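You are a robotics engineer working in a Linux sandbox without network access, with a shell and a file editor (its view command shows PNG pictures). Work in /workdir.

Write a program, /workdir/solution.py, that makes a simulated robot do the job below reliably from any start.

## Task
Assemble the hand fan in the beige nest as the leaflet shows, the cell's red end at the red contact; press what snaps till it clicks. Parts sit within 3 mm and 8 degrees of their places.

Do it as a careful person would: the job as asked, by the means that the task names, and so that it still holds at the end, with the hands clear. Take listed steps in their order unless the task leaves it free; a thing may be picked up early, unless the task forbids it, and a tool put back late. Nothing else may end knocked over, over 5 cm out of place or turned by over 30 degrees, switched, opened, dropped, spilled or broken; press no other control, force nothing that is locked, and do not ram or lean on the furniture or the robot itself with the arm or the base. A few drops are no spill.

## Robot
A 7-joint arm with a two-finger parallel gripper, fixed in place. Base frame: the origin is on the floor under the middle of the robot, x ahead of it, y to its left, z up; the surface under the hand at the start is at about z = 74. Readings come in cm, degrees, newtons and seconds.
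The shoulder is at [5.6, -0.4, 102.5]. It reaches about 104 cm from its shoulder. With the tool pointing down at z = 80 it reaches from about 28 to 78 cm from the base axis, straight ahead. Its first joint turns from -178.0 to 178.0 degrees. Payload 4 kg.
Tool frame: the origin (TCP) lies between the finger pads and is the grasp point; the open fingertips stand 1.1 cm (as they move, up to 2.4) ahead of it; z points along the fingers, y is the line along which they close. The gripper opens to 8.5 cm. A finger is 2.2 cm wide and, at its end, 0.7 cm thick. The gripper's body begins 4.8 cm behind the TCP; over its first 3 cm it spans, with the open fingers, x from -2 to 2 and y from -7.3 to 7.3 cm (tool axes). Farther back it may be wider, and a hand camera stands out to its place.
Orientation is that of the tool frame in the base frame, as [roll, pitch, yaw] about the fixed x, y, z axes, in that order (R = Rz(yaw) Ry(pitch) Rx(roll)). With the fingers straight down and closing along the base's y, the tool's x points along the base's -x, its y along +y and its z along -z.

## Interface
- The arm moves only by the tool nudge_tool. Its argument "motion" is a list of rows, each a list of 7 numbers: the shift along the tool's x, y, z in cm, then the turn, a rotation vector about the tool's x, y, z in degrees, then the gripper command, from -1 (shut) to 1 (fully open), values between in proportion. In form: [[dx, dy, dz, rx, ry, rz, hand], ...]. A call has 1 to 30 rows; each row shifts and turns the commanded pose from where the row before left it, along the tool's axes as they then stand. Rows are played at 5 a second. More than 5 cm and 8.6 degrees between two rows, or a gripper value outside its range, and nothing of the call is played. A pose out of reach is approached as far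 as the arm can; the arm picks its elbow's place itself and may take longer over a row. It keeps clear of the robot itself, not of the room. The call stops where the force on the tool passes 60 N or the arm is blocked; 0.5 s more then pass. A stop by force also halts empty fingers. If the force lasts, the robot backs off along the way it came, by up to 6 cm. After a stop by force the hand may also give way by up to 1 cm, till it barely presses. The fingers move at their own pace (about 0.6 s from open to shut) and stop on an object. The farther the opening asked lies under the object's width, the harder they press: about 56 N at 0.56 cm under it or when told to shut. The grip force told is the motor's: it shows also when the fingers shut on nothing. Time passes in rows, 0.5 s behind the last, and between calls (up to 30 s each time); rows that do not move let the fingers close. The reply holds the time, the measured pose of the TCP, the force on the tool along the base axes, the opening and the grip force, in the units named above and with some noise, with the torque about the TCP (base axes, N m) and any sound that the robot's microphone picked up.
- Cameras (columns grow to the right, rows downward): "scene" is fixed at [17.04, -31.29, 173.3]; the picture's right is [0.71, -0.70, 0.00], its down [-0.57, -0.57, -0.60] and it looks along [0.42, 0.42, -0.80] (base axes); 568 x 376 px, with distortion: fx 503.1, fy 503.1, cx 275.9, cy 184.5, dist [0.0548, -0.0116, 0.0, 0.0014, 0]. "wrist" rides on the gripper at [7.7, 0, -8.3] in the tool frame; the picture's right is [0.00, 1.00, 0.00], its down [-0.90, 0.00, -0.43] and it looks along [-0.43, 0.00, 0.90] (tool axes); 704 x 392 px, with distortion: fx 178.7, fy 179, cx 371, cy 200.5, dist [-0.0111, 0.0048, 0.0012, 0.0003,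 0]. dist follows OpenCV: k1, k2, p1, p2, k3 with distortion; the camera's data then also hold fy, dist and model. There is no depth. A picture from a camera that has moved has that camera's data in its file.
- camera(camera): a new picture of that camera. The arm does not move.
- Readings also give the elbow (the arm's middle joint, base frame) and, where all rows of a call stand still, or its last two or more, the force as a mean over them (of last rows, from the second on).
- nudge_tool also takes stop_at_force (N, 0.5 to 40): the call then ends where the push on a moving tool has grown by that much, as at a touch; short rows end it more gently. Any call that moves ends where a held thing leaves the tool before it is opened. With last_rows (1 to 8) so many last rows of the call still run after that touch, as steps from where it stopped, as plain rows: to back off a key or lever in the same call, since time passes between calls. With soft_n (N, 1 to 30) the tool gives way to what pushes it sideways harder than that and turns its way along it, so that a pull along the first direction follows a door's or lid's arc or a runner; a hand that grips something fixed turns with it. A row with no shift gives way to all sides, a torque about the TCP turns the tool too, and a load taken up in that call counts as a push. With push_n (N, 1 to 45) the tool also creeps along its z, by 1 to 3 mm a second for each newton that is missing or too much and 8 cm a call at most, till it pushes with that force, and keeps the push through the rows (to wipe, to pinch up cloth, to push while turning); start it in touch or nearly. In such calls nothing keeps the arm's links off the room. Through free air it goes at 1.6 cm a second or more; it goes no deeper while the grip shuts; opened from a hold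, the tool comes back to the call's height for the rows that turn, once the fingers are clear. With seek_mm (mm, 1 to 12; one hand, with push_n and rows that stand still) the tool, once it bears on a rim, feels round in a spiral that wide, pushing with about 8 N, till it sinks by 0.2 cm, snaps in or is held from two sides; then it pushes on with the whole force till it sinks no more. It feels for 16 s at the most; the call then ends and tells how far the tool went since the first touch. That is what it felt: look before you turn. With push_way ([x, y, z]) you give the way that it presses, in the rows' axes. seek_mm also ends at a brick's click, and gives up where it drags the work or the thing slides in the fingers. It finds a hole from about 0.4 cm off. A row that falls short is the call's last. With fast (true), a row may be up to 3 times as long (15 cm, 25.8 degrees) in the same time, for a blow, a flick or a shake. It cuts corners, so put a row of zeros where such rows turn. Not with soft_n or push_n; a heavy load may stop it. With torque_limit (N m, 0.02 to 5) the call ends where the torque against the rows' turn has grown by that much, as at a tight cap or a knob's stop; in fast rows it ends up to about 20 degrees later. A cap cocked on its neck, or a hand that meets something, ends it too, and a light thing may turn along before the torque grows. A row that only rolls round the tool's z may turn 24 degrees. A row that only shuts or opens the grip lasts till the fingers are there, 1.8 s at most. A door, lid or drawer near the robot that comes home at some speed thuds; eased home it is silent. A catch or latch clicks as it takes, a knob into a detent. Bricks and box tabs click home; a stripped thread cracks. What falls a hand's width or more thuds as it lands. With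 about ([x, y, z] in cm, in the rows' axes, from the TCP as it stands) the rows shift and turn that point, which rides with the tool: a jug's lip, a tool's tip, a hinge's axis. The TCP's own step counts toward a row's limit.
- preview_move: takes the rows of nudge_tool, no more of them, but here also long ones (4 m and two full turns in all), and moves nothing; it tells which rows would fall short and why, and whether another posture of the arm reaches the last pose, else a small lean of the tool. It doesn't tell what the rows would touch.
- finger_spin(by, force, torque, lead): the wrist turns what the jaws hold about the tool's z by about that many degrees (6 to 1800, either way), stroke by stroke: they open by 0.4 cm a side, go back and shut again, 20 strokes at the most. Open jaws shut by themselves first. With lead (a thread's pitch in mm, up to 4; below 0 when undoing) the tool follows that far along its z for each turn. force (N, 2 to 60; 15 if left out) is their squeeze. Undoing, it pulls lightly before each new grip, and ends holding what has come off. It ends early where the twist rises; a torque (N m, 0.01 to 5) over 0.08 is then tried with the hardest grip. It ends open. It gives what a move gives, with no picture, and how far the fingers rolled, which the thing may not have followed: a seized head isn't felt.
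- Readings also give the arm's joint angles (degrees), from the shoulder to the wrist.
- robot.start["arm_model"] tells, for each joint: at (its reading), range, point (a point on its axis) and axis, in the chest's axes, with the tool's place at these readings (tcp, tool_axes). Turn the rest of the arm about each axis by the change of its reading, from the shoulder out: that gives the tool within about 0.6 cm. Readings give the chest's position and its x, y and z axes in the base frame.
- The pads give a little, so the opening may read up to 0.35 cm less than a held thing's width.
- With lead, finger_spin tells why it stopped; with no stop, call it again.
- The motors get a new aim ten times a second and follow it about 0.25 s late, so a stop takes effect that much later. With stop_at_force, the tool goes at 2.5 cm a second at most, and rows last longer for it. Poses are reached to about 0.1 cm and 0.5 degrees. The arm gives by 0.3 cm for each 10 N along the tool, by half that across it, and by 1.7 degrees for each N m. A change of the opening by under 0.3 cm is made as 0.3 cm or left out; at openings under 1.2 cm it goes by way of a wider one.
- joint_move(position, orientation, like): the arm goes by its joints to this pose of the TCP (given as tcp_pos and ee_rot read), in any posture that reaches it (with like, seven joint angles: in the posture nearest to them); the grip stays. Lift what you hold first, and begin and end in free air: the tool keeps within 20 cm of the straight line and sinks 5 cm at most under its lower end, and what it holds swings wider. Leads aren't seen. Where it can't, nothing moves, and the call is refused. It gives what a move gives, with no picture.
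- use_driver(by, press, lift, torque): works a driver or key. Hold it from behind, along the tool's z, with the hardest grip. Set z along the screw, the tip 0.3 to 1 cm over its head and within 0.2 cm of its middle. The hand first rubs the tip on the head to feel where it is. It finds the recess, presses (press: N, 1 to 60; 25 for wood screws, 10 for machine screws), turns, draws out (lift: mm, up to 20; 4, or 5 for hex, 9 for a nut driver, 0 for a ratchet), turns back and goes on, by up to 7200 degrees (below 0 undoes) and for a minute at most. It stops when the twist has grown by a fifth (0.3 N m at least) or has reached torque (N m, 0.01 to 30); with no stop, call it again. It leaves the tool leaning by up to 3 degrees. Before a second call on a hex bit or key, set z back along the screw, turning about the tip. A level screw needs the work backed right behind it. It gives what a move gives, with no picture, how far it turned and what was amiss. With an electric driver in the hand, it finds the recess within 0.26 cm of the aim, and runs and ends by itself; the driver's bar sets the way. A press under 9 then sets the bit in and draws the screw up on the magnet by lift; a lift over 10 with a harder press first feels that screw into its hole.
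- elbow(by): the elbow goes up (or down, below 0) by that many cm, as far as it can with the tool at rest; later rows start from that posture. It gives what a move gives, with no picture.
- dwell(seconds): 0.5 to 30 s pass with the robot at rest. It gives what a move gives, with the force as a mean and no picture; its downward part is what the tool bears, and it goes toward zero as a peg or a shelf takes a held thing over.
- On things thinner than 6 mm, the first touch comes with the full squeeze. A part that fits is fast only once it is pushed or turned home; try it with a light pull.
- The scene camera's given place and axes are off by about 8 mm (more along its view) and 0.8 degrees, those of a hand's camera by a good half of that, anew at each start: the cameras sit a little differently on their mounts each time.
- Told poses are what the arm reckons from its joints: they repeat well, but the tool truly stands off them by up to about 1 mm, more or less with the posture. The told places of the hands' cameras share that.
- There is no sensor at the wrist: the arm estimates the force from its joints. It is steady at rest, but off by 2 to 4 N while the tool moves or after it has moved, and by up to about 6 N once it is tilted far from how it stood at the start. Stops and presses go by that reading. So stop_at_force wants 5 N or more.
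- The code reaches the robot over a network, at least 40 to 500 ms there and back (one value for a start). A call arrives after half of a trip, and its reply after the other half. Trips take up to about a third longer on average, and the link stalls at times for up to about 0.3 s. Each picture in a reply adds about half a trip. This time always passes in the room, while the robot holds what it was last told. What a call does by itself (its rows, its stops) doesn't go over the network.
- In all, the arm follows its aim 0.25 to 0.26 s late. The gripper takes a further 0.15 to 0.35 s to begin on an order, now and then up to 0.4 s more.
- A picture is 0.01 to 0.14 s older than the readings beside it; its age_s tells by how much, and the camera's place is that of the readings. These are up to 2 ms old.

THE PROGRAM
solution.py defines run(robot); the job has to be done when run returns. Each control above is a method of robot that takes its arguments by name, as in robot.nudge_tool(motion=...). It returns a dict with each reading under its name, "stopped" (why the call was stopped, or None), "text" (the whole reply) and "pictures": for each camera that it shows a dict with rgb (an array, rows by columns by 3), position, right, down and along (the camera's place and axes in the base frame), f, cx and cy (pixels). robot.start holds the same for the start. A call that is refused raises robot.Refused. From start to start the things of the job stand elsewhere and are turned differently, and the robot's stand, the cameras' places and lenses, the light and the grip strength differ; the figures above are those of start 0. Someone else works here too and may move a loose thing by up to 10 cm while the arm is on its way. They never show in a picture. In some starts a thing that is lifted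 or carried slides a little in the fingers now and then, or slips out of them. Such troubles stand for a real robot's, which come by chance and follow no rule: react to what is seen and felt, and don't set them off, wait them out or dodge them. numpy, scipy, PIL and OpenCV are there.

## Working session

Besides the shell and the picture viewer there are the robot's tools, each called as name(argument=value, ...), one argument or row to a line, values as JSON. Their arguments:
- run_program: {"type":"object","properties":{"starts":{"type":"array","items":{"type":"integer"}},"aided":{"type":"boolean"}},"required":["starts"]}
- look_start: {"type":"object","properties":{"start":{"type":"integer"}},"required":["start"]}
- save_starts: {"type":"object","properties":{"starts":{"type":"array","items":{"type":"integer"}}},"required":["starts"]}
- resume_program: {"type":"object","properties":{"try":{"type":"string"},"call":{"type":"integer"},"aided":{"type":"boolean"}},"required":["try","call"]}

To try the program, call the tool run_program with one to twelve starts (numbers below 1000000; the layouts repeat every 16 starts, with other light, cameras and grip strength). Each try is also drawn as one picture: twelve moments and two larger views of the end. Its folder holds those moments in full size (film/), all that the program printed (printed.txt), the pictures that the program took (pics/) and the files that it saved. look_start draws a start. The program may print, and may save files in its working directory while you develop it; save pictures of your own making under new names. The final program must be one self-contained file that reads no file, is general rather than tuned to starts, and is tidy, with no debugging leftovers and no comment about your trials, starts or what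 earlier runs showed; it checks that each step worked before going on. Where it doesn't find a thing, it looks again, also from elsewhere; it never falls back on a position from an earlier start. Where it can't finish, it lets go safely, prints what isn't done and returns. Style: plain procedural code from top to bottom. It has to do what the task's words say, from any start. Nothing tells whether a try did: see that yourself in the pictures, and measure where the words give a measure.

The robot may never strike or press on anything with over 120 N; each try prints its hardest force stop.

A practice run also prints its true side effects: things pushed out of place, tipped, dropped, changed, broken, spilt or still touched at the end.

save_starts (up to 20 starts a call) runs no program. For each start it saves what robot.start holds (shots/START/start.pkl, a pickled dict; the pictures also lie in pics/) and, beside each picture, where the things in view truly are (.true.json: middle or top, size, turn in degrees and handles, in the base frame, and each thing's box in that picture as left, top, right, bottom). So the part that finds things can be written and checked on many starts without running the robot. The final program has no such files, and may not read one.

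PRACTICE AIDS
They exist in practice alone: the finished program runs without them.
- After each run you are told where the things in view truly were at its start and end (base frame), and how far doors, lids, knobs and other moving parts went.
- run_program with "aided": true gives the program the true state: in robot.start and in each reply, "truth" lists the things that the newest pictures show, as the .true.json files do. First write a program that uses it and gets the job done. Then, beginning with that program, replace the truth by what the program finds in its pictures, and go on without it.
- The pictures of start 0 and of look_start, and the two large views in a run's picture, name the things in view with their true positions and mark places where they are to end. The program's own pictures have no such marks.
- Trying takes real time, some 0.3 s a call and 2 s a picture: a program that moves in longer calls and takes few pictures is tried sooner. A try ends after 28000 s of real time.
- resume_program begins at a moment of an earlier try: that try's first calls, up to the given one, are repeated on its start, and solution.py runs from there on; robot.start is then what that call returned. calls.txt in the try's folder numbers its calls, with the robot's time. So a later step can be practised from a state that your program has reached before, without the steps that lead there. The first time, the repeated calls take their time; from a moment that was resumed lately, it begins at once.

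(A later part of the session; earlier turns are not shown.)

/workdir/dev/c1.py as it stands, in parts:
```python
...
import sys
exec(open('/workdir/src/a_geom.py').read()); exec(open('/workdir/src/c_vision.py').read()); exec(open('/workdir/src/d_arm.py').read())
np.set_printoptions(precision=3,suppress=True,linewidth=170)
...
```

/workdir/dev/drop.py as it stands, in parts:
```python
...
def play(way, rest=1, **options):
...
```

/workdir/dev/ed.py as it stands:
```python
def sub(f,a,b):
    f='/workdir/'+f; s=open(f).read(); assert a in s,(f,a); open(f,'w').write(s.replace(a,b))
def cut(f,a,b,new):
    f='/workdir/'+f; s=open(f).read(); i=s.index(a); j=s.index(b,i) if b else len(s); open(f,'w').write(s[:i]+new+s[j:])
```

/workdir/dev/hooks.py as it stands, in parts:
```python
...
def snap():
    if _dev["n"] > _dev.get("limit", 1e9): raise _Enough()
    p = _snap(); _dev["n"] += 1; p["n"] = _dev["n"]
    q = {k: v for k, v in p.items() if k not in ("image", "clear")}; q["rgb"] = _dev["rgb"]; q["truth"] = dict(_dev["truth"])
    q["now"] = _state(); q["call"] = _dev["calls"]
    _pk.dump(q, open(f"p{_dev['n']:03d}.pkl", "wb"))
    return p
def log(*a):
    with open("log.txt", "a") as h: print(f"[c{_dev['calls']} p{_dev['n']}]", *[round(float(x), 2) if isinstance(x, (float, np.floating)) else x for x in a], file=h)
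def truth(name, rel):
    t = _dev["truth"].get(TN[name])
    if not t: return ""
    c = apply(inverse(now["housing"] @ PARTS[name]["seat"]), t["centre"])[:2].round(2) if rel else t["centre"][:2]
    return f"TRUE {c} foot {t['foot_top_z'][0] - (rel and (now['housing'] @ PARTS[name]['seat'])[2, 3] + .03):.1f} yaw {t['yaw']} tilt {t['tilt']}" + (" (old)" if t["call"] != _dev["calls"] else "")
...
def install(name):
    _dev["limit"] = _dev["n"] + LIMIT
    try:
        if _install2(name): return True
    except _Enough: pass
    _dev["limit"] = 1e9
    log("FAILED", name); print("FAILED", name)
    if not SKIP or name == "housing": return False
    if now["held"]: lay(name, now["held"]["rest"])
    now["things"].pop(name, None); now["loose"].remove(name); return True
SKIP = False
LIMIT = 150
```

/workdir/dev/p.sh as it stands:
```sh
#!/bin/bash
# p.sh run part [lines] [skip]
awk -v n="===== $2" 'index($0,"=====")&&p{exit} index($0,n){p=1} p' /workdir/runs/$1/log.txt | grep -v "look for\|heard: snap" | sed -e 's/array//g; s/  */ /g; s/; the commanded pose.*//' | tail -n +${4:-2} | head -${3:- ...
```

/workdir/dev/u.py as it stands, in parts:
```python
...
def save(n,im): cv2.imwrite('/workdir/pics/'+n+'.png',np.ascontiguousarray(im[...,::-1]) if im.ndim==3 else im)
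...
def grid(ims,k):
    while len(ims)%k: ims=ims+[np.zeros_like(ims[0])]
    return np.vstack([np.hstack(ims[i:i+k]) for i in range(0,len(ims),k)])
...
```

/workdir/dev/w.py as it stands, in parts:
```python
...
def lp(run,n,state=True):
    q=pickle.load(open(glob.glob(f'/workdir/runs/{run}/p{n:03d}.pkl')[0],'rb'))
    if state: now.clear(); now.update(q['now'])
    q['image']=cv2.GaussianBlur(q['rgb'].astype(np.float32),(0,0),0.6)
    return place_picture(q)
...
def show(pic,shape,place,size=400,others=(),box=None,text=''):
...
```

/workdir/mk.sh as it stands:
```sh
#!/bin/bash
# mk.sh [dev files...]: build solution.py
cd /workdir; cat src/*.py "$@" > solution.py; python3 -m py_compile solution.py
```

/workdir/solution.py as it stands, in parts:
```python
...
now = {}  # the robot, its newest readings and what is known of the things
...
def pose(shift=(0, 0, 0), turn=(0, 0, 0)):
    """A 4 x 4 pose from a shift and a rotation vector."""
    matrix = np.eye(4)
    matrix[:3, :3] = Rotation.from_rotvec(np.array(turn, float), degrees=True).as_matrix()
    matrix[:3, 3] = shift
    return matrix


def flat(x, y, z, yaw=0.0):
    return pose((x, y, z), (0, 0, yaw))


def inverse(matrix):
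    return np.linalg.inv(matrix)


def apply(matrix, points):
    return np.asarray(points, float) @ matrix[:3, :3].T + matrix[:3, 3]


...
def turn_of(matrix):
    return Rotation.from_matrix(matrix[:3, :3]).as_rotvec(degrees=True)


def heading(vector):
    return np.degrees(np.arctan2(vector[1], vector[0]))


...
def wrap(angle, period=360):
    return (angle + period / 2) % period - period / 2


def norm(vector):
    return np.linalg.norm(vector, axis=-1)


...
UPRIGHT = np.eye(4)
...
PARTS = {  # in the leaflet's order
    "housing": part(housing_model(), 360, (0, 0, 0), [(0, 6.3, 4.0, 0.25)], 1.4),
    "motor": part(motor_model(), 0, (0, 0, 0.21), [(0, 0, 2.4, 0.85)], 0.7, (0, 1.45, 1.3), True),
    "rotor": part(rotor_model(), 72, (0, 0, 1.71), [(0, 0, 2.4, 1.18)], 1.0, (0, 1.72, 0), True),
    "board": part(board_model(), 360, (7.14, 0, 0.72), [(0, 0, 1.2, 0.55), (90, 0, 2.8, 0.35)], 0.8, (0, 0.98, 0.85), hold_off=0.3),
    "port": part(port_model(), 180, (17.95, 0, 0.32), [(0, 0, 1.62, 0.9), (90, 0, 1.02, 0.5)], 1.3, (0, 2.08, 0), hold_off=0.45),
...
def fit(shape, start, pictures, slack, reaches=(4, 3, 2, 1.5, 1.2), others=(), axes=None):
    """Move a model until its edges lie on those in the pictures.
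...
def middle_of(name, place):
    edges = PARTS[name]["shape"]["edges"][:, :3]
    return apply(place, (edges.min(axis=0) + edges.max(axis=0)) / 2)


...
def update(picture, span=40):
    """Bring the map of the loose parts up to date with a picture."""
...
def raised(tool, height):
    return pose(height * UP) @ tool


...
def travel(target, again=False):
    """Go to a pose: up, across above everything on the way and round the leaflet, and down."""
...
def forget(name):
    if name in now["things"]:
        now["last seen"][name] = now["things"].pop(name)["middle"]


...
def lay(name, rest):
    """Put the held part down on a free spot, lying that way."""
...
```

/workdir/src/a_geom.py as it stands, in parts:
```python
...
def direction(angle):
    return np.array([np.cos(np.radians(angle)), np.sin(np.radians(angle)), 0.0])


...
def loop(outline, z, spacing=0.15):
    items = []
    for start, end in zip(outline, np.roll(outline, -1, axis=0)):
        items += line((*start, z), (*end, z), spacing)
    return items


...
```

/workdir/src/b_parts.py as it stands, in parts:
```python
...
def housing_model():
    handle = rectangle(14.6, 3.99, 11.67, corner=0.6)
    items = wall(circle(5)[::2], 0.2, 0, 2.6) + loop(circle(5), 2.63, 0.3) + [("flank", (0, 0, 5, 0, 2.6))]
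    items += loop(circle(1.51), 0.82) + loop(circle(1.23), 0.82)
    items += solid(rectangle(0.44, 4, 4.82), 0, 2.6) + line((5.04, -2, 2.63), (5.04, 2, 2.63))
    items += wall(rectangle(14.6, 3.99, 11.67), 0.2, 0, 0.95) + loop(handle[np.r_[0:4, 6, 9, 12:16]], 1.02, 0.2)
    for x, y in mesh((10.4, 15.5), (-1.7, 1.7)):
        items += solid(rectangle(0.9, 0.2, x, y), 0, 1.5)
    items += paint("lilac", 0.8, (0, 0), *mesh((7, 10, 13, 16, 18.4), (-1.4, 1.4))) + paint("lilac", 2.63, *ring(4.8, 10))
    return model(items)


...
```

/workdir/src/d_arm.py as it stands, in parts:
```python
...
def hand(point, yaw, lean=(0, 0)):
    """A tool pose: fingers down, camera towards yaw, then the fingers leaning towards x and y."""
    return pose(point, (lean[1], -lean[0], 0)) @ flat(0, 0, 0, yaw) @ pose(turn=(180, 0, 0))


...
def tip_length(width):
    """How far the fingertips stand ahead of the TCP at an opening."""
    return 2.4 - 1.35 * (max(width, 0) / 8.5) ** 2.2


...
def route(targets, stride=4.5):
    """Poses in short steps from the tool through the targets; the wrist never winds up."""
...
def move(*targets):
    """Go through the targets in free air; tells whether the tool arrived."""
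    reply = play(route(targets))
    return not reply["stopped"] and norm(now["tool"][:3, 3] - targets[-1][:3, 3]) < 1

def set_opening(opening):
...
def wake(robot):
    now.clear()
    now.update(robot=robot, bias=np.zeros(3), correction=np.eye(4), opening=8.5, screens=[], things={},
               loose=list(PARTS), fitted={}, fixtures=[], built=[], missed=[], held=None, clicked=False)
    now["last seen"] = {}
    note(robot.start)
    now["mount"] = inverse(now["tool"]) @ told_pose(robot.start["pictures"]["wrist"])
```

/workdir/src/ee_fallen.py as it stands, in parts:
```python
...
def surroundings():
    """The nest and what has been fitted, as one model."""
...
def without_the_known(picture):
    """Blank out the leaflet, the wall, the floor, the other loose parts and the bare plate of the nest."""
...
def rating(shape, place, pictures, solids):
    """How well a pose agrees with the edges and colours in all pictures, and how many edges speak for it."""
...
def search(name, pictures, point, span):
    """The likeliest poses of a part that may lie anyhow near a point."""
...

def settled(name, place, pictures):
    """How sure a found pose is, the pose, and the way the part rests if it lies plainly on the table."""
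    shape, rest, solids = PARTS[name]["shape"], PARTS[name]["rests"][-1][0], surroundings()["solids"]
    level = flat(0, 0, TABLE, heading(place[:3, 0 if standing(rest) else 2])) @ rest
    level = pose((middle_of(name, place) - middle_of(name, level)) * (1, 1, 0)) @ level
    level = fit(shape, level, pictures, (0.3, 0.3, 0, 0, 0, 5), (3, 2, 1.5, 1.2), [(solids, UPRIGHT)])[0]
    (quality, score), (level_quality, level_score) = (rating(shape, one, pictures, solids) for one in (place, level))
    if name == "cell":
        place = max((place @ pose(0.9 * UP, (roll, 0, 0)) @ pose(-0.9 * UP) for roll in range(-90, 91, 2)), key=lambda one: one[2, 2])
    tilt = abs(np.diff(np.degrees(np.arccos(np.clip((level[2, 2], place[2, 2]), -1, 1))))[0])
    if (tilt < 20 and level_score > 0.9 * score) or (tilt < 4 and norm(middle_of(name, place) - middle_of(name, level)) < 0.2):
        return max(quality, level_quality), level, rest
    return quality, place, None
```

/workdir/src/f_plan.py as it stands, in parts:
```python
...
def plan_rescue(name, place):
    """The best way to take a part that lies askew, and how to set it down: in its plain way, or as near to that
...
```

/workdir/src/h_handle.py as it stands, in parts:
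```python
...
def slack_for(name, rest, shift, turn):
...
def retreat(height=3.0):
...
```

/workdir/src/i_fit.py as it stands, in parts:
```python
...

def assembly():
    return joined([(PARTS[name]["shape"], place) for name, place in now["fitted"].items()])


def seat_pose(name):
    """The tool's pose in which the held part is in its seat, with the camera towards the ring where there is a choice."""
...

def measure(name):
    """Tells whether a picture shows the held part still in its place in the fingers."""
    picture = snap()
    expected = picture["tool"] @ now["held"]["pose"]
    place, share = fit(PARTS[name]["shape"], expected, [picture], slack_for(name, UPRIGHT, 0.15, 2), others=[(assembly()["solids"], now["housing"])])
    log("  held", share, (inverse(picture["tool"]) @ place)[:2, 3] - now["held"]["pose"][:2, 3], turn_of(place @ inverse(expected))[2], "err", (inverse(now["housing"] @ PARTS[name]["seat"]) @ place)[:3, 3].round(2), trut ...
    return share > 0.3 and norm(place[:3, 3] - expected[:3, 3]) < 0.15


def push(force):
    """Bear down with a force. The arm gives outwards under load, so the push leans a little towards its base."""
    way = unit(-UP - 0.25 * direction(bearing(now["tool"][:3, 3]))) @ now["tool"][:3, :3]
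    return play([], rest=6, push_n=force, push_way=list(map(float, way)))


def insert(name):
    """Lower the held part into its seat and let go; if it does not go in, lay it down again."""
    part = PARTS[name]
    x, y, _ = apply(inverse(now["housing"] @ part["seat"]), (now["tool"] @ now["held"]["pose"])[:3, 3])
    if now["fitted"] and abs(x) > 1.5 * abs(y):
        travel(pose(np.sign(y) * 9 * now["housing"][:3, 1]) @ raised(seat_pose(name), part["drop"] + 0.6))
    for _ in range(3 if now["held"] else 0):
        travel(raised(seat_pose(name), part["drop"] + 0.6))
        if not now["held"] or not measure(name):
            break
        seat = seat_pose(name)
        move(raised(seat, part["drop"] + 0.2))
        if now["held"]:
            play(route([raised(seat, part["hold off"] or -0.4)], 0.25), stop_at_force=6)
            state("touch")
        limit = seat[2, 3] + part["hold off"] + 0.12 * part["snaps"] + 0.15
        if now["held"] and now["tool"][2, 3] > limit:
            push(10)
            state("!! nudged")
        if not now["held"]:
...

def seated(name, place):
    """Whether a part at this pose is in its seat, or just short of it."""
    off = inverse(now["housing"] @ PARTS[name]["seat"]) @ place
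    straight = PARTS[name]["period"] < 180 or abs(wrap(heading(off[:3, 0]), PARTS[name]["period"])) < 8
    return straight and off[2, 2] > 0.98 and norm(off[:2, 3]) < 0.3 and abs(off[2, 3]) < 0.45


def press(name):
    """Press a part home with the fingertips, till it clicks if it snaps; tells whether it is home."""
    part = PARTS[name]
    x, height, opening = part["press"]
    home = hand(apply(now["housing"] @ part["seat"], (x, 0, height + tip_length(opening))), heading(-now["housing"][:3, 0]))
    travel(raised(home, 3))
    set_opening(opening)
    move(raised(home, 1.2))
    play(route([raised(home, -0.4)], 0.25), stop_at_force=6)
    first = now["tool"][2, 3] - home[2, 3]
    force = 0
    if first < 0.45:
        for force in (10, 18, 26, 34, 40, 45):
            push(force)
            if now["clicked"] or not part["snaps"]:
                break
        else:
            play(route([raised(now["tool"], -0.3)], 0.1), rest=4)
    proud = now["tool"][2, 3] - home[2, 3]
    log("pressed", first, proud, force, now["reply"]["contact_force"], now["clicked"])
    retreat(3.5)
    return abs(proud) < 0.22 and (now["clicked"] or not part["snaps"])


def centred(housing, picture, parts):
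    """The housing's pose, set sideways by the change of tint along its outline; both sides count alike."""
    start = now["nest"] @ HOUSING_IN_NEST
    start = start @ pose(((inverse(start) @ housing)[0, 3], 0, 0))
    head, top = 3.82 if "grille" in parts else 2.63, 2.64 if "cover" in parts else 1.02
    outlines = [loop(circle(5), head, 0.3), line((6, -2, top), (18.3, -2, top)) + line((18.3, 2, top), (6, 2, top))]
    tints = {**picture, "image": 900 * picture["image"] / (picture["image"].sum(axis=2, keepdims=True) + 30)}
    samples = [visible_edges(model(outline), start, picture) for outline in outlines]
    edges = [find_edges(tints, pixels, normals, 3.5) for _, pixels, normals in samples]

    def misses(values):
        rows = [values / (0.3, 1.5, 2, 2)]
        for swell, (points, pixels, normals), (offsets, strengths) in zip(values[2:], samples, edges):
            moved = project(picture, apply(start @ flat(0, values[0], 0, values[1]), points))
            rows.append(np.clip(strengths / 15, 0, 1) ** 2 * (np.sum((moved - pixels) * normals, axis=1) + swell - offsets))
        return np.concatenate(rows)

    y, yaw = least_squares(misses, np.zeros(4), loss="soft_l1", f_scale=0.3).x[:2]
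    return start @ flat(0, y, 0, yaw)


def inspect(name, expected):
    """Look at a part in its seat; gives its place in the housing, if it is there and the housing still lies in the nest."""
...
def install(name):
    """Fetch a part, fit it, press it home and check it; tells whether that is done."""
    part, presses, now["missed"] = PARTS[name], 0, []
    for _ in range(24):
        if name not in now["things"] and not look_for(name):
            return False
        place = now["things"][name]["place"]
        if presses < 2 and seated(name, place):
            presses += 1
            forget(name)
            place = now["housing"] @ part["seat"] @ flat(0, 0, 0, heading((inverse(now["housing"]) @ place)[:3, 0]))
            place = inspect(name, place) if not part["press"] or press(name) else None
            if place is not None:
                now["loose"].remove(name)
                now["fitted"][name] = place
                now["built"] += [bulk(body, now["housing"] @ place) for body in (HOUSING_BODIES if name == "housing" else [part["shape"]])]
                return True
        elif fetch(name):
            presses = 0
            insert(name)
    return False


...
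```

```bash
cd /workdir && cat > /tmp/e.py <<'E'
exec(open('dev/ed.py').read())
sub('src/h_handle.py','''    if now["held"]:
        play(route([raised(tool, 1), raised(tool, -1)], 0.4), stop_at_force=5)
        log("laid", (now["tool"][:3, 3] - tool[:3, 3]).round(2))
''','''    for force in (5, 7):
        if now["held"] and now["tool"][2, 3] > tool[2, 3] + 0.4:
            play(route([raised(tool, -1)], 0.4), stop_at_force=force)
            log("laid", (now["tool"][:3, 3] - tool[:3, 3]).round(2))
''')
cut('src/i_fit.py','def measure(name):','def push(force):','''def measure(name):
    """Tells whether a picture shows the held part still in its place in the fingers; it refines that place."""
    picture = snap()
    expected = picture["tool"] @ now["held"]["pose"]
    place, share = fit(PARTS[name]["shape"], expected, [picture], slack_for(name, UPRIGHT, 0.15, 2), others=[(assembly()["solids"], now["housing"])])
    log("  held", share, (inverse(picture["tool"]) @ place)[:2, 3] - now["held"]["pose"][:2, 3], turn_of(place @ inverse(expected))[2], "err", (inverse(now["housing"] @ PARTS[name]["seat"]) @ place)[:3, 3].round(2), truth(name, 1))
    shift = place[:3, 3] - expected[:3, 3]
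    if share < 0.3 or norm(shift) > 0.22:
        return False
    now["held"]["pose"] = inverse(picture["tool"]) @ pose(shift / 2) @ expected
    return True


''')
sub('src/i_fit.py','''        seat = seat_pose(name)
        move(''','''        seat = pose(now["housing"][:3, :2] @ AIMS[now["attempts"] % len(AIMS)]) @ seat_pose(name)
        now["attempts"] += 1
        move(''')
sub('src/i_fit.py','''def assembly():''','''AIMS = [(0, 0), (0, -0.08), (0, 0.08), (0, 0), (0.09, 0), (-0.09, 0)]  # where to aim, in turn, if a part does not go in


def assembly():''')
cut('src/i_fit.py','def seated(name, place):','def centred(','''def seated(name, place):
    """Whether a part at this pose is in its seat, or just short of it. A round one looks much alike either way up."""
    period, off = PARTS[name]["period"], inverse(now["housing"] @ PARTS[name]["seat"]) @ place
    shift = middle_of(name, off) - middle_of(name, UPRIGHT)
    straight = period < 180 or abs(wrap(heading(off[:3, 0]), period)) < 8
    return straight and (off[2, 2] if period else abs(off[2, 2])) > 0.98 and norm(shift[:2]) < 0.3 and abs(shift[2]) < 0.45


def press(name):
    """Press a part home with the fingertips, till it clicks if it snaps; tells whether it is home.

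    The height at which a part clicks is the gauge for the next ones."""
    part = PARTS[name]
    x, height, opening = part["press"]
    point = apply(now["housing"] @ part["seat"], (x, 0, height + tip_length(opening) + now["gauge"]))
    home = hand(point, heading(-now["housing"][:3, 0]))
    travel(raised(home, 3))
    set_opening(opening)
    move(raised(home, 1.2))
    for force in (6, 8):
        if now["tool"][2, 3] > point[2] + 0.45:
            play(route([raised(home, -0.4)], 0.25), stop_at_force=force)
    first = now["tool"][2, 3] - point[2]
    if first < 0.45:
        for force in (10, 18, 26, 34, 40, 45):
            push(force)
            if now["clicked"] or not part["snaps"]:
                break
        else:
            play(route([raised(now["tool"], -0.3)], 0.1), rest=4)
    proud = now["tool"][2, 3] - point[2]
    log("pressed", first, proud, force, now["reply"]["contact_force"], now["clicked"], now["gauge"])
    retreat(3.5)
    if now["clicked"] and abs(proud) < 0.4:
        now["gauge"] += 0.7 * proud
        return True
    return -0.25 < proud < (0.05 if part["snaps"] else 0.22)


''')
sub('src/i_fit.py','''    part, presses, now["missed"] = PARTS[name], 0, []
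''','''    part, presses = PARTS[name], 0
    now.update(missed=[], attempts=0)
''')
sub('src/i_fit.py','''            place = now["housing"] @ part["seat"] @ flat(0, 0, 0, heading((inverse(now["housing"]) @ place)[:3, 0]))
            place = inspect(name, place) if not part["press"] or press(name) else None
            if place is not None:
''','''            seat = part["seat"] @ flat(0, 0, 0, heading((inverse(now["housing"]) @ place)[:3, 0]))
            if part["press"] and not press(name):
                continue
            place = inspect(name, now["housing"] @ seat)
            if place is None and presses == 2 and now["clicked"]:
                place = seat
            if place is not None:
''')
sub('src/d_arm.py','held=None, clicked=False)','held=None, clicked=False, gauge=0.0)')
E
python3 /tmp/e.py; ./mk.sh dev/hooks.py dev/drop.py; sed -i 's/^SKIP = False/SKIP = True/' solution.py; python3 dev/s.py 022 -q 30 | sed -n '/start51/,/start53/p' | tail -9 | cut -c1-150
```

```text
  motor: [c61 p24] look near motor 0.68 False at [-11.5 -12.7 -0. ] tilt 0 TRUE d 0.1 tilt 0
  motor: [c67 p26] held 0.74 [-0.135 -0.022] 0.0 err [ 0.19 -0.01 1.41] TRUE [0.15 0.05] foot 1.3 yaw 3.0 tilt 0
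  rotor: [c101 p35] look near rotor 0.96 True at [-10.9 6.8 0.1] tilt 10 TRUE d 0.2 tilt 10
  rotor: [c101 p35] rescue {'cost': 19.47, 'width': 2.37, 'opening': 3.57, 'left': 0.0, 'room': 1.93}
  rotor: [c122 p43] look near rotor 0.91 False at [-15.1 4.4 -0.2] tilt 0 TRUE d 0.2 tilt 0
  key: [c317 p86] look near key 0.83 True at [29.8 -6.8 -0.4] tilt 179 TRUE d 0.2 tilt 0
  key: [c317 p86] rescue {'cost': 48.74, 'width': 1.18, 'opening': 2.38, 'left': 0.0, 'room': 1.59}
  key: [c340 p94] look near key 0.82 False at [33. -6.7 -0.6] tilt 90 TRUE d 0.1 tilt 90
022_start53 The fan is assembled. | takes {'housing': 2, 'port': 2, 'cap': 8}
```

```bash
cd /workdir && cat > /tmp/e.py <<'E'
exec(open('dev/ed.py').read())
sub('src/i_fit.py','''    if now["held"]:
        lay(name, UPRIGHT)


def seated''','''    if now["held"]:
        lay(name, UPRIGHT)
        forget(name)


def seated''')
sub('src/i_fit.py','if it does not go in, lay it down again."""','if it does not go in, lay it down to be looked at afresh."""')
E
python3 /tmp/e.py; ./mk.sh dev/hooks.py dev/drop.py; sed -i 's/^SKIP = False/SKIP = True/; s/^LIMIT = 150/LIMIT = 110/' solution.py
```

```text
(no output)
```

run_program(
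  starts=[33,54,55,56,57,58],
  aided=true,
)

```text
start 33: the program ran to its end; ended at 989 s after 325 calls; force stops 0; side effects: none; picture: runs/023_start33/film.png
truly, at the start (base frame, cm): fan housing middle [39.1, 23.3, 75.5], turned 139.0 degrees; circuit board middle [74.0, -29.1, 74.9], turned 167.0 degrees; red contact middle [72.0, -8.4, 74.9], turned 37.0 degrees; black contact middle [68.5, -22.5, 74.9], turned 112.0 degrees; battery cell middle [69.7, -37.1, 74.9], turned 90.0 degrees; charging port middle [58.6, -40.0, 75.0], turned 50.0 degrees; fan motor middle [69.6, 24.7, 75.2], turned 29.0 degrees; small rotor middle [64.9, 13.2, 74.8], turned 162.0 degrees; front grille middle [81.4, 31.6, 75.0], turned -56.0 degrees; centre cap middle [64.0, -28.8, 74.6], turned -139.0 degrees; long cover middle [43.3, -30.9, 74.8], turned 114.0 degrees; speed knob middle [49.6, -48.4, 74.7], turned 92.0 degrees; power key middle [55.2, -22.6, 74.6], turned -118.0 degrees
truly, at the end (base frame, cm): fan housing middle [46.4, 11.9, 75.5], turned -148.0 degrees; circuit board middle [74.0, -29.1, 74.9], turned 167.0 degrees; red contact middle [72.0, -8.4, 74.9], turned 37.0 degrees; black contact middle [68.5, -22.5, 74.9], turned 112.0 degrees; battery cell middle [69.7, -37.1, 74.9], turned 90.0 degrees; charging port middle [58.6, -40.0, 75.0], turned 50.0 degrees; fan motor middle [69.6, 24.7, 75.2], turned 29.0 degrees; small rotor middle [64.9, 13.2, 74.8], turned 162.0 degrees; front grille middle [81.4, 31.6, 75.0], turned -56.0 degrees; centre cap middle [64.0, -28.8, 74.6], turned -139.0 degrees; long cover middle [43.3, -30.9, 74.8], turned 114.0 degrees; speed knob middle [49.6, -48.4, 74.7], turned 92.0 degrees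; power key middle [55.2, -22.6, 74.6], turned -118.0 degrees
FAILED housing
Not fitted: housing, motor, rotor, board, port, black contact, red contact, cell, cover, key, knob, grille, cap

start 54: the program ran to its end; ended at 990 s after 311 calls; force stops 0; side effects: none; picture: runs/023_start54/film.png
truly, at the start (base frame, cm): fan housing middle [37.7, 24.4, 75.5], turned 128.0 degrees; circuit board middle [44.0, -36.0, 74.9], turned 112.0 degrees; red contact middle [62.9, -9.6, 74.9], turned 88.0 degrees; black contact middle [65.3, -5.3, 74.9], turned 113.0 degrees; battery cell middle [71.5, -17.9, 74.9], turned -21.0 degrees; charging port middle [51.2, -23.0, 75.0], turned -38.0 degrees; fan motor middle [60.4, 39.6, 75.2], turned 38.0 degrees; small rotor middle [63.1, 24.7, 74.8], turned 43.0 degrees; front grille middle [71.0, 52.9, 75.0], turned -19.0 degrees; centre cap middle [53.3, -12.5, 74.6], turned -85.0 degrees; long cover middle [41.3, -3.1, 74.8], turned -60.0 degrees; speed knob middle [43.7, -13.8, 74.7], turned -25.0 degrees; power key middle [41.0, -24.4, 74.6], turned 107.0 degrees
truly, at the end (base frame, cm): fan housing middle [50.6, 6.9, 77.4], turned -136.0 degrees; circuit board middle [44.0, -36.0, 74.9], turned 112.0 degrees; red contact middle [62.9, -9.6, 74.9], turned 88.0 degrees; black contact middle [65.3, -5.3, 74.9], turned 113.0 degrees; battery cell middle [71.5, -17.9, 74.9], turned -21.0 degrees; charging port middle [51.2, -23.0, 75.0], turned -38.0 degrees; fan motor middle [60.4, 39.6, 75.2], turned 38.0 degrees; small rotor middle [63.1, 24.7, 74.8], turned 43.0 degrees; front grille middle [71.0, 52.9, 75.0], turned -19.0 degrees; centre cap middle [53.3, -12.5, 74.6], turned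 -85.0 degrees; long cover middle [41.0, -3.3, 74.8], turned -58.0 degrees; speed knob middle [43.7, -13.8, 74.7], turned -25.0 degrees; power key middle [41.0, -24.4, 74.6], turned 107.0 degrees; leaflet middle [86.7, 6.0, 87.3], turned -90.0 degrees
FAILED housing
Not fitted: housing, motor, rotor, board, port, black contact, red contact, cell, cover, key, knob, grille, cap

start 55: the program ran to its end; ended at 1854 s after 872 calls; force stops 0; side effects: none; picture: runs/023_start55/film.png
truly, at the start (base frame, cm): fan housing middle [39.7, 8.2, 75.5], turned -140.0 degrees; circuit board middle [76.6, -49.1, 74.9], turned -116.0 degrees; red contact middle [64.5, -11.1, 74.9], turned -99.0 degrees; black contact middle [71.2, -34.7, 74.9], turned 89.0 degrees; battery cell middle [67.1, -22.2, 74.9], turned 43.0 degrees; charging port middle [48.3, -32.0, 75.0], turned 138.0 degrees; fan motor middle [70.2, 2.1, 75.2], turned -103.0 degrees; small rotor middle [67.6, 15.8, 74.8], turned -117.0 degrees; front grille middle [59.3, 31.2, 75.0], turned -104.0 degrees; centre cap middle [70.1, -4.6, 74.6], turned 108.0 degrees; long cover middle [64.3, -35.9, 74.8], turned -107.0 degrees; speed knob middle [39.3, -11.2, 74.7], turned -130.0 degrees; power key middle [40.6, -23.1, 74.6], turned 99.0 degrees
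truly, at the end (base frame, cm): fan housing middle [53.8, -9.1, 76.7], turned -90.0 degrees; small rotor middle [53.9, -2.0, 77.8], turned -30.0 degrees; front grille middle [53.8, -2.1, 78.9], turned 18.0 degrees; centre cap middle [53.8, -2.1, 79.6], turned -158.0 degrees; long cover middle [53.8, -14.1, 77.1], turned -90.0 degrees; speed knob middle [53.8, -8.3, 77.9], turned 68.0 degrees; power key middle [53.8, -10.0, 77.7], turned 37.0 degrees; leaflet middle [86.7, -9.0, 87.3], turned -90.0 degrees
The fan is assembled.

start 56: the program ran to its end; ended at 5038 s after 2557 calls; force stops 2, the hardest at 60 N; side effects: none; picture: runs/023_start56/film.png
truly, at the start (base frame, cm): fan housing middle [61.2, 39.6, 75.5], turned 97.0 degrees; circuit board middle [40.6, -7.0, 74.9], turned 176.0 degrees; red contact middle [75.5, -1.1, 74.9], turned -176.0 degrees; black contact middle [77.0, -5.9, 74.9], turned -80.0 degrees; battery cell middle [71.5, -24.9, 74.9], turned 103.0 degrees; charging port middle [70.4, -16.0, 75.0], turned -53.0 degrees; fan motor middle [48.4, 0.1, 75.2], turned -71.0 degrees; small rotor middle [87.2, 33.5, 74.8], turned 42.0 degrees; front grille middle [76.1, 51.0, 75.0], turned 162.0 degrees; centre cap middle [53.9, -7.9, 74.6], turned 72.0 degrees; long cover middle [50.9, -23.9, 74.8], turned -142.0 degrees; speed knob middle [66.1, -21.7, 74.7], turned -143.0 degrees; power key middle [81.7, -28.6, 74.6], turned 109.0 degrees
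truly, at the end (base frame, cm): fan housing middle [61.4, -6.8, 77.7], turned -56.0 degrees; circuit board middle [61.4, -6.9, 77.7], turned -56.0 degrees; red contact middle [55.1, 7.3, 74.3], turned -159.0 degrees; black contact middle [56.9, -9.0, 74.3], turned 89.0 degrees; battery cell middle [56.1, 0.0, 74.9], turned -90.0 degrees; charging port middle [67.8, -16.1, 78.2], turned -20.0 degrees; small rotor middle [57.3, -1.1, 78.4], turned 144.0 degrees; front grille middle [52.6, 17.1, 75.7], turned 40.0 degrees; centre cap middle [52.6, 17.1, 76.4], turned -80.0 degrees; long cover middle [84.5, -34.2, 74.8], turned 112.0 degrees; speed knob middle [63.0, 6.3, 76.2], turned -46.0 degrees
FAILED red contact
FAILED cell
FAILED cover
FAILED key
FAILED knob
FAILED grille
FAILED cap
The fan is assembled.

start 57: the program ran to its end; ended at 2263 s after 1080 calls; force stops 0; side effects: none; picture: runs/023_start57/film.png
truly, at the start (base frame, cm): fan housing middle [39.8, 13.8, 75.5], turned -79.0 degrees; circuit board middle [79.6, -20.9, 74.9], turned 74.0 degrees; red contact middle [62.6, 7.6, 74.9], turned -115.0 degrees; black contact middle [61.1, -7.3, 74.9], turned 14.0 degrees; battery cell middle [43.8, -3.5, 74.9], turned -136.0 degrees; charging port middle [55.8, -25.0, 75.0], turned -77.0 degrees; fan motor middle [55.1, 49.1, 75.2], turned -1.0 degrees; small rotor middle [56.7, 37.7, 74.8], turned -57.0 degrees; front grille middle [85.4, 45.7, 75.0], turned -56.0 degrees; centre cap middle [43.8, 40.9, 74.6], turned -9.0 degrees; long cover middle [39.2, -18.0, 74.8], turned -160.0 degrees; speed knob middle [61.4, -23.0, 74.7], turned -147.0 degrees; power key middle [48.2, -9.3, 74.6], turned -168.0 degrees
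truly, at the end (base frame, cm): fan housing middle [53.8, 10.8, 76.7], turned -90.0 degrees; circuit board middle [53.8, 10.7, 76.8], turned -90.0 degrees; red contact middle [53.7, 8.4, 76.5], turned -90.0 degrees; small rotor middle [53.7, 17.9, 77.8], turned 61.0 degrees; front grille middle [53.8, 17.8, 78.9], turned 141.0 degrees; centre cap middle [53.8, 17.8, 79.6], turned 65.0 degrees; long cover middle [53.8, 5.8, 77.1], turned -90.0 degrees; speed knob middle [53.8, 11.5, 77.9], turned 108.0 degrees; power key middle [43.0, -16.5, 74.6], turned 133.0 degrees; leaflet middle [84.2, 4.4, 87.3], turned -85.0 degrees
FAILED key
The fan is assembled.

start 58: the program ran to its end; ended at 1733 s after 872 calls; force stops 0; side effects: none; picture: runs/023_start58/film.png
truly, at the start (base frame, cm): fan housing middle [43.4, 28.6, 75.5], turned 84.0 degrees; circuit board middle [70.1, -34.7, 74.9], turned 172.0 degrees; red contact middle [71.8, -12.2, 74.9], turned -45.0 degrees; black contact middle [62.7, -11.5, 74.9], turned -148.0 degrees; battery cell middle [59.2, -41.9, 74.9], turned 95.0 degrees; charging port middle [40.4, -20.5, 75.0], turned 41.0 degrees; fan motor middle [63.3, -30.6, 75.2], turned 73.0 degrees; small rotor middle [56.0, 13.4, 74.8], turned -80.0 degrees; front grille middle [87.7, 15.6, 75.0], turned -82.0 degrees; centre cap middle [71.0, 16.4, 74.6], turned -31.0 degrees; long cover middle [43.1, -38.1, 74.8], turned -67.0 degrees; speed knob middle [68.5, -28.2, 74.7], turned -115.0 degrees; power key middle [67.6, -3.1, 74.6], turned 12.0 degrees; leaflet middle [85.2, -13.3, 87.3], turned -93.0 degrees
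truly, at the end (base frame, cm): fan housing middle [53.8, -9.2, 76.7], turned -90.0 degrees; small rotor middle [53.8, -2.0, 77.8], turned -1.0 degrees; front grille middle [53.8, -2.2, 78.9], turned 44.0 degrees; centre cap middle [53.8, -2.2, 79.6], turned 104.0 degrees; long cover middle [53.8, -14.2, 77.1], turned -90.0 degrees; speed knob middle [53.7, -8.4, 77.9], turned -72.0 degrees; power key middle [53.8, -10.1, 77.7], turned -170.0 degrees; leaflet middle [85.2, -13.3, 87.3], turned -93.0 degrees
The fan is assembled.
```

```bash
cd /workdir; bash dev/p.sh 023_start33 housing 22;  echo; bash dev/p.sh 023_start54 housing 22
```

```text
[c34 p14] seen housing (True, 0.57, ([38.958, 23.169, 75.725]), ([0.083, 0.031, 0. ])) TRUE [39.1, 23.3] foot 74.0 yaw 139.0 tilt 0
[c36 p14] take True 1.95 -40.97 [-0. -0.] miss 0.09
[c38 p15] gripped 4.0 25.2 0.67 [0.073 0.117] [6.378 0.007 2.397] [ 0. 0. -0.]
[c39 p15] DROPPED housing
[c40 p15] !! unwind [-31.1, 22.0, -52.0, 85.3, 17.0, 80.8, 32.4] [ 47.387 3.635 106.04 ]
[c54 p21] look near housing 0.59 True at [-8.1 -8.7 1. ] tilt 11 TRUE d 0.4 tilt 12
[c60 p24] look near housing 0.57 True at [-8.2 -8.7 0.9] tilt 3 TRUE d 0.4 tilt 12
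[c66 p27] look near housing 0.56 True at [-8. -8.7 0.9] tilt 4 TRUE d 0.5 tilt 12
[c66 p27] rescue {'cost': 19.81, 'width': 3.55, 'opening': 4.75, 'left': 0.0, 'room': 0.32}
[c68 p27] take None 0.32 36.13 [16.634 -1.226] miss 0.05
[c70 p28] gripped 4.05 39.2 0.62 [0.017 0.132] [6.713 0.151 3.791] [ 0. -0.2 -0.8]
[c85 p34] look near housing 0.55 True at [-8.1 -8.7 0.8] tilt 2 TRUE d 0.5 tilt 12
[c91 p37] look near housing 0.61 True at [-8.2 -8.7 0.9] tilt 12 TRUE d 0.3 tilt 12
[c91 p37] rescue {'cost': 35.11, 'width': 3.6, 'opening': 4.8, 'left': 0.0, 'room': 0.46}
[c93 p37] take None 0.46 29.46 [-17.168 -23.972] miss 0.05
[c95 p38] gripped 4.05 38.3 0.31 [-0.026 -0.031] [ 7.661 -0.043 -1.305] [ 0. -0.1 -0.6]
[c109 p44] look near housing 0.55 True at [-8.2 -8.7 1.1] tilt 8 TRUE d 0.3 tilt 12
[c115 p47] look near housing 0.65 True at [-8.2 -8.7 1. ] tilt 9 TRUE d 0.3 tilt 12
[c115 p47] rescue {'cost': 41.18, 'width': 3.64, 'opening': 4.84, 'left': 0.0, 'room': 0.85}
[c117 p47] take None 0.85 34.01 [16.166 1.328] miss 0.13
[c119 p48] gripped 4.05 35.6 0.57 [-0.024 -0.022] [ 8.586 -0.018 4.201] [ 0. -0. -0.3]
[c133 p54] look near housing 0.59 True at [-8.2 -8.7 1. ] tilt 11 TRUE d 0.3 tilt 12

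[c32 p14] seen housing (True, 0.53, ([37.829, 24.317, 75.725]), ([0.173, 0.117, 0. ])) TRUE [37.7, 24.4] foot 74.0 yaw 128.0 tilt 0
[c34 p14] take True 1.95 -52.3 [-0. -0.] miss 0.04
[c36 p15] gripped 4.0 24.5 0.71 [-0.027 0.02 ] [6.268 0.06 2.449] [0. 0. 0.]
[c37 p15] DROPPED housing
[c38 p15] !! unwind [-29.6, 24.3, -59.4, 85.5, 20.8, 81.8, 45.7] [ 46.899 7.417 106. ]
[c52 p21] look near housing 0.57 True at [ 2.7 -4.2 2.1] tilt 16 TRUE d 0.1 tilt 10
[c58 p24] look near housing 0.58 True at [ 2.5 -4.3 1.9] tilt 3 TRUE d 0.2 tilt 10
[c64 p27] look near housing 0.58 True at [ 2.4 -4.4 1.7] tilt 3 TRUE d 0.4 tilt 10
[c64 p27] rescue {'cost': 19.84, 'width': 3.57, 'opening': 4.77, 'left': 0.0, 'room': 0.34}
[c66 p27] take None 0.34 52.11 [4.492 9.927] miss 0.11
[c68 p28] gripped 4.08 46.4 0.61 [ 0.126 -0.097] [ 7.218 -0.001 4.075] [-0. -0. 0.4]
[c82 p34] look near housing 0.61 True at [ 2.6 -4.2 2. ] tilt 17 TRUE d 0.2 tilt 10
[c82 p34] rescue {'cost': 38.17, 'width': 3.54, 'opening': 4.74, 'left': 0.0, 'room': 0.26}
[c85 p34] take None 0.26 -125.61 [-18.175 4.377] miss 0.06
[c87 p35] gripped 4.04 44.3 0.47 [-0.091 0.133] [-6.89 0.087 1.909] [-0. -0.2 0.5]
[c101 p41] look near housing 0.6 True at [ 2.5 -4.3 2.1] tilt 15 TRUE d 0.1 tilt 10
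[c101 p41] rescue {'cost': 37.16, 'width': 3.54, 'opening': 4.74, 'left': 0.0, 'room': 0.3}
[c103 p41] take None 0.3 53.79 [-15.732 3.266] miss 0.06
[c105 p42] gripped 4.04 44.9 0.54 [ 0.009 -0.027] [ 6.79 -0.008 1.62 ] [ 0. 0. -0.]
[c119 p48] look near housing 0.71 True at [ 2.4 -4.4 1.9] tilt 11 TRUE d 0.2 tilt 11
[c119 p48] rescue {'cost': 38.87, 'width': 3.51, 'opening': 4.71, 'left': 0.0, 'room': 0.24}
[c119 p48] !! drag [ 2.598 -1.5 0. ]
```

```bash
cd /workdir && cat > /tmp/e.py <<'E'
exec(open('dev/ed.py').read())
sub('src/b_parts.py','loop(handle[np.r_[0:4, 6, 9, 12:16]], 1.02, 0.2)','loop(handle[np.r_[0:5, 11:16]], 1.02, 0.2)')
E
python3 /tmp/e.py; cat > /tmp/a.py <<'E'
exec(open('/workdir/dev/w.py').read())
ims=[]; name='housing'; sh=PARTS[name]['shape']
for run,ns in (('023_start33',(19,20,21)),('023_start54',(19,20,21))):
    P=[without_the_known(lp(run,n)) for n in ns]; t=P[-1]['truth']['fan housing']; c=np.array(t['centre'])
    f=search(name,P,c,3)[0]; q,pl,rest=settled(name,f,P); print(q,np.degrees(np.arccos(pl[2,2])),t['tilt'],middle_of(name,pl)-c)
    ims+=[show(p,sh,pl,440) for p in P]
for run,n in (('023_start33',14),('023_start33',15),('022_start53',14)):
    p=lp(run,n); pl,s=fit(sh,now['things'][name]['place'],[p],(.3,.3,0,0,0,3)); print(s); ims.append(show(p,sh,pl,440))
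save('t',grid(ims,3))
E
python3 /tmp/a.py
```

```text
0.6645470174392549 3.7208763431145258 12 [-0.113 -0.332 -0.069]
0.6125001683627811 3.664052771265979 10 [ 0.014  0.126 -0.354]
0.8545454545454545
0.8026315789473685
0.9351620947630923
```

View /workdir/pics/t.png

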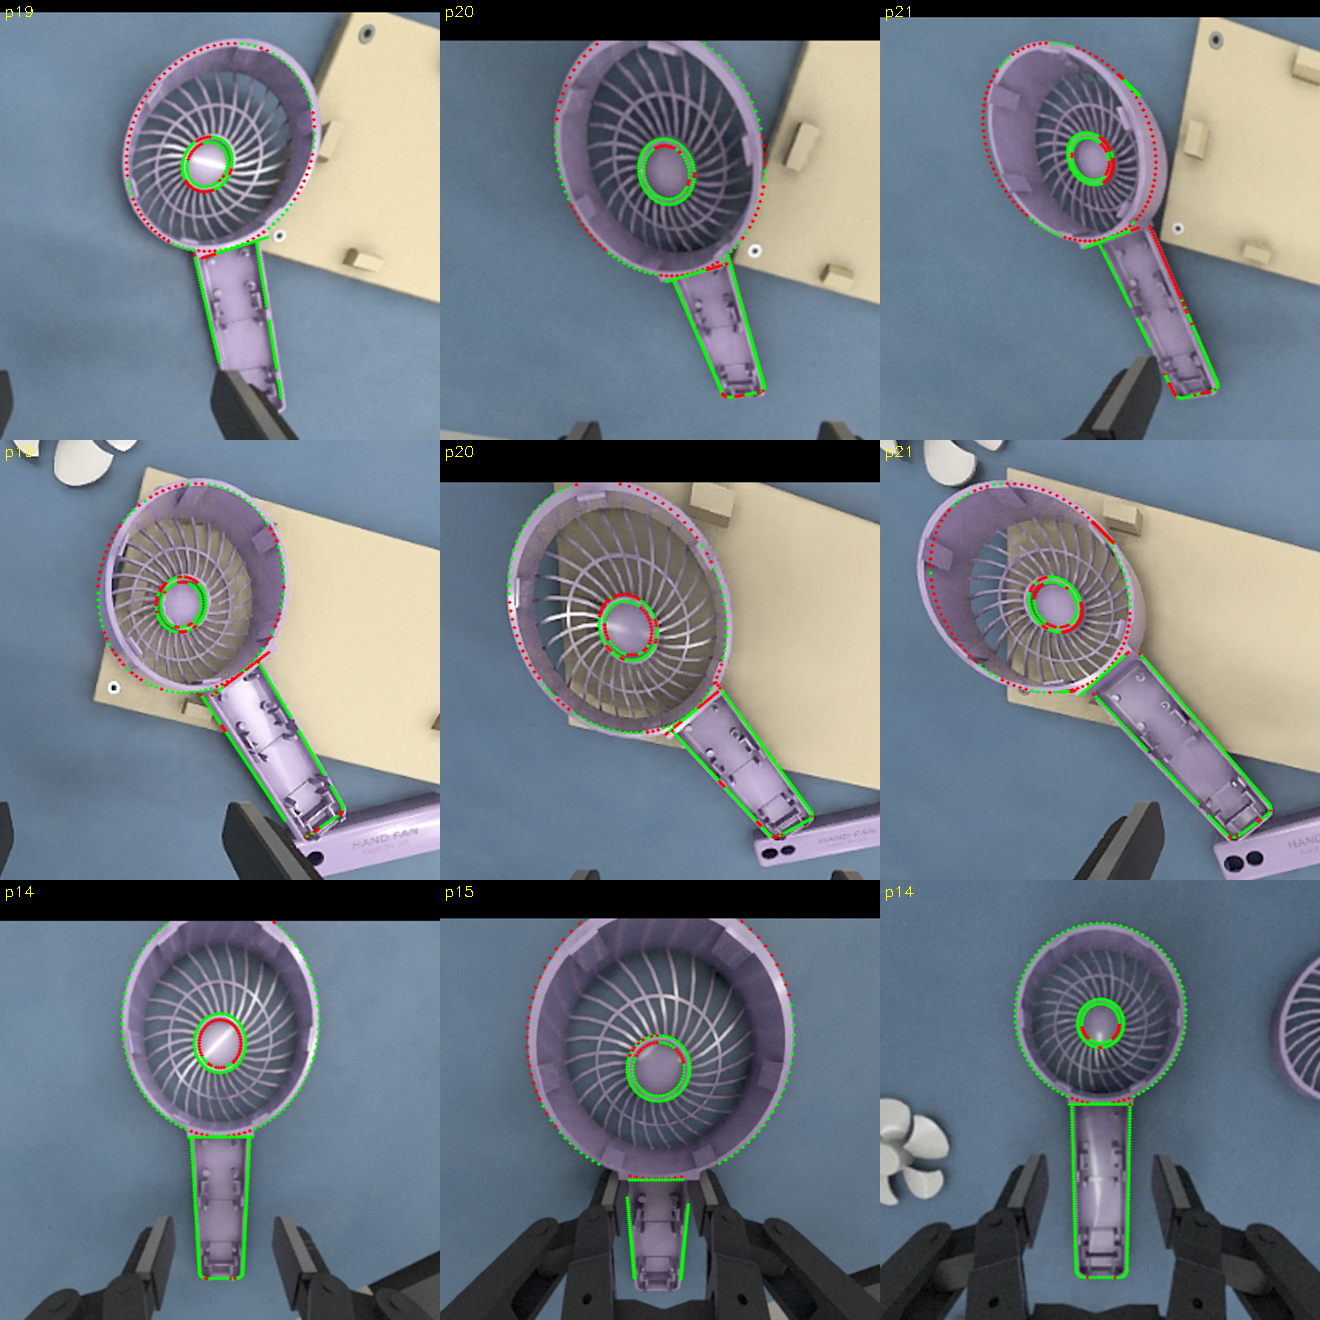

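```bash
cd /workdir && cat > /tmp/e.py <<'E'
exec(open('dev/ed.py').read())
sub('src/ee_fallen.py','''def settled(name, place, pictures):
    """How sure a found pose is, the pose, and the way the part rests if it lies plainly on the table."""
    shape, rest, solids = PARTS[name]["shape"], PARTS[name]["rests"][-1][0], surroundings()["solids"]
''','''def polished(shape, place, pictures, solids):
    """The best of the fits that start from tilts round a found pose."""
    for tilt in (10, 5):
        middle = pose(apply(place, shape["edges"][:, :3].mean(axis=0)))
        starts = [middle @ pose(turn=tilt * direction(angle)) @ inverse(middle) @ place for angle in range(0, 360, 45)]
        places = [fit(shape, start, pictures, (0.5, 0.5, 0.5, 5, 5, 5), (6, 4, 3, 2, 1.2), [(solids, UPRIGHT)], middle)[0] for start in starts]
        place = max([place] + places, key=lambda one: rating(shape, one, pictures, solids)[1])
    return place


def settled(name, place, pictures):
    """How sure a found pose is, the pose, and the way the part rests if it lies plainly on the table."""
    shape, rest, solids = PARTS[name]["shape"], PARTS[name]["rests"][-1][0], surroundings()["solids"]
    place = polished(shape, place, pictures, solids)
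''')
E
python3 /tmp/e.py; cat > /tmp/a.py <<'E'
exec(open('/workdir/dev/w.py').read())
name='housing'; sh=PARTS[name]['shape']
for run,n in (('023_start33',21),('023_start33',24),('023_start54',21),('023_start54',27),('022_start35',20)):
    P=[without_the_known(lp(run,k)) for k in (n-2,n-1,n)]; t=P[-1]['truth']['fan housing']; c=np.array(t['centre'])
    t0=time.time(); f=search(name,P,c,3)[0]; t1=time.time(); q,pl,rest=settled(name,f,P); print(round(q,2),np.degrees(np.arccos([f[2,2],pl[2,2]])),t['tilt'],middle_of(name,pl)-c,round(t1-t0),round(time.time()-t1),end=' ')
    g=plan_rescue(name,pl); print(g and {k:round(float(g[k]),2) for k in ("cost","width","left","room")},g and (inverse(pl)@g['tool'])[:3,3])
E
python3 /tmp/a.py; bash dev/p.sh 023_start56 red 36; 
```

```text
0.67 [3.721 3.573] 12 [-0.113 -0.332 -0.062] 19 1 {'cost': 20.96, 'width': 3.99, 'left': 0.0, 'room': 0.3} [8.027 0.    2.586]
0.69 [2.649 2.322] 12 [-0.052 -0.317 -0.06 ] 17 1 {'cost': 22.5, 'width': 3.99, 'left': 0.0, 'room': 0.32} [8.446 0.    2.654]
0.69 [ 3.664 10.181] 10 [-0.008 -0.07  -0.202] 16 1 {'cost': 17.76, 'width': 3.99, 'left': 0.0, 'room': 0.32} [6.017 0.    2.7  ]
0.65 [10.162 10.162] 10 [-0.034 -0.035 -0.189] 15 1 {'cost': 17.8, 'width': 3.99, 'left': 0.0, 'room': 0.32} [6.017 0.    2.7  ]
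0.66 [11.667  0.   ] 0 [0.259 0.049 0.225] 17 1 {'cost': 12.97, 'width': 3.99, 'left': 0.0, 'room': 1.87} [ 6.096 -0.     2.503]
[c423 p150] seen red contact (True, 0.97, ([75.6 , -1.093, 74.955]), ([-0.079, 0.011, 0. ])) TRUE [75.5, -1.1] foot 74.0 yaw -176.0 tilt 0
[c425 p150] take True 2.87 2.99 [ 0. -0.] miss 0.1
[c427 p151] gripped 2.4 21.8 0.96 [-0.036 -0.054] [-0.031 -0.009 3.543] [0. 0. 0.4]
[c428 p151] DROPPED red contact
[c429 p151] !! unwind [-7.8, 15.2, -12.8, 86.4, 3.1, 78.5, 62.1] [ 47.579 1.625 106.06 ]
[c443 p157] look near red contact 0.52 True at [18.4 0.2 0.5] tilt 98 TRUE d 9.2 tilt 90
[c449 p160] look near red contact 0.25 True at [ 1.2 -3.4 2.9] tilt 122 TRUE d 12.2 tilt 90
[c455 p163] look near red contact 0.3 True at [2.4 2. 1.2] tilt 148 TRUE d 8.2 tilt 90
[c455 p163] rescue {'cost': 225.9, 'width': 2.4, 'opening': 3.6, 'left': 92.0, 'room': 0.05}
[c457 p163] take None 0.05 -91.87 [ 0.655 31.797] miss 0.19
[c459 p164] gripped 2.52 25.4 0.36 [0.209 0.01 ] [ 1.051 -0.05 2.333] [ 0.3 -0. 0. ]
[c459 p164] lay at [ 63.113 -13.2 74.421] -102.0 [ 7.646 37.132]
[c460 p164] !! stopped in row 4: the held thing left the tool
[c472 p170] look near red contact 0.88 True at [10.2 4.5 0.3] tilt 91 TRUE d 0.1 tilt 90
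[c472 p170] rescue {'cost': 166.83, 'width': 2.4, 'opening': 3.6, 'left': 90.0, 'room': 0.27}
[c474 p170] take None 0.27 22.19 [8.178 3.509] miss 2.13
[c487 p176] look near red contact 0.51 True at [20.7 -5.7 0.4] tilt 90 TRUE d 14.5 tilt 90
[c493 p179] look near red contact 0.36 True at [21.6 0.5 1.6] tilt 5 TRUE d 12.1 tilt 90
[c499 p182] look near red contact 0.28 True at [ 4.2 -3.5 1. ] tilt 121 TRUE d 9.9 tilt 90
[c537 p200] look near red contact 0.79 True at [10.2 4.5 0.3] tilt 88 TRUE d 0.1 tilt 90
[c537 p200] rescue {'cost': 180.19, 'width': 2.4, 'opening': 3.6, 'left': 90.0, 'room': 0.3}
[c539 p200] take None 0.3 21.83 [-7.268 -3.027] miss 0.05
[c541 p201] gripped 2.4 23.3 0.97 [-0.093 0.032] [-1.463 -0.009 2.544] [ 0.4 0. -0. ]
[c541 p201] lay at [ 66.047 -13.825 74.355] 78.0 [-2.177 -9.574]
[c544 p202] laid [ 0.06 0.08 -0.04]
[c558 p208] look near red contact 0.8 True at [25.9 2.5 -0.9] tilt 87 TRUE d 0.0 tilt 90
[c558 p208] rescue {'cost': 30.04, 'width': 2.4, 'opening': 3.6, 'left': 0.0, 'room': 1.39}
[c560 p208] take None 1.39 78.84 [ -4.671 -27.092] miss 0.05
[c562 p209] gripped 2.4 23.5 0.95 [-0.08 -0.074] [-0.908 0.002 3.181] [-0.1 -0. 0. ]
[c562 p209] lay at [ 66.245 -12.891 74. ] 18.0 [57.315 18.387]
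[c566 p210] laid [-0.04 -0. -0.02]
[c581 p216] look near red contact 0.6 False at [25.7 2.3 -0.2] tilt 0 TRUE d 0.1 tilt 0
[c587 p219] look near red contact 0.51 True at [20.7 -5.7 0.4] tilt 92 TRUE d 9.4 tilt 0
[c593 p222] look near red contact 0.74 False at [25.7 2.2 -0.2] tilt 0 TRUE d 0.1 tilt 0
[c595 p222] take True 1.7 18.29 [ 0. -0.] miss 0.03
[c597 p223] gripped 2.4 23.4 0.96 [ 0.11 -0.041] [ 0.125 -0.002 3.578] [ 0. 0. -0.6]
```

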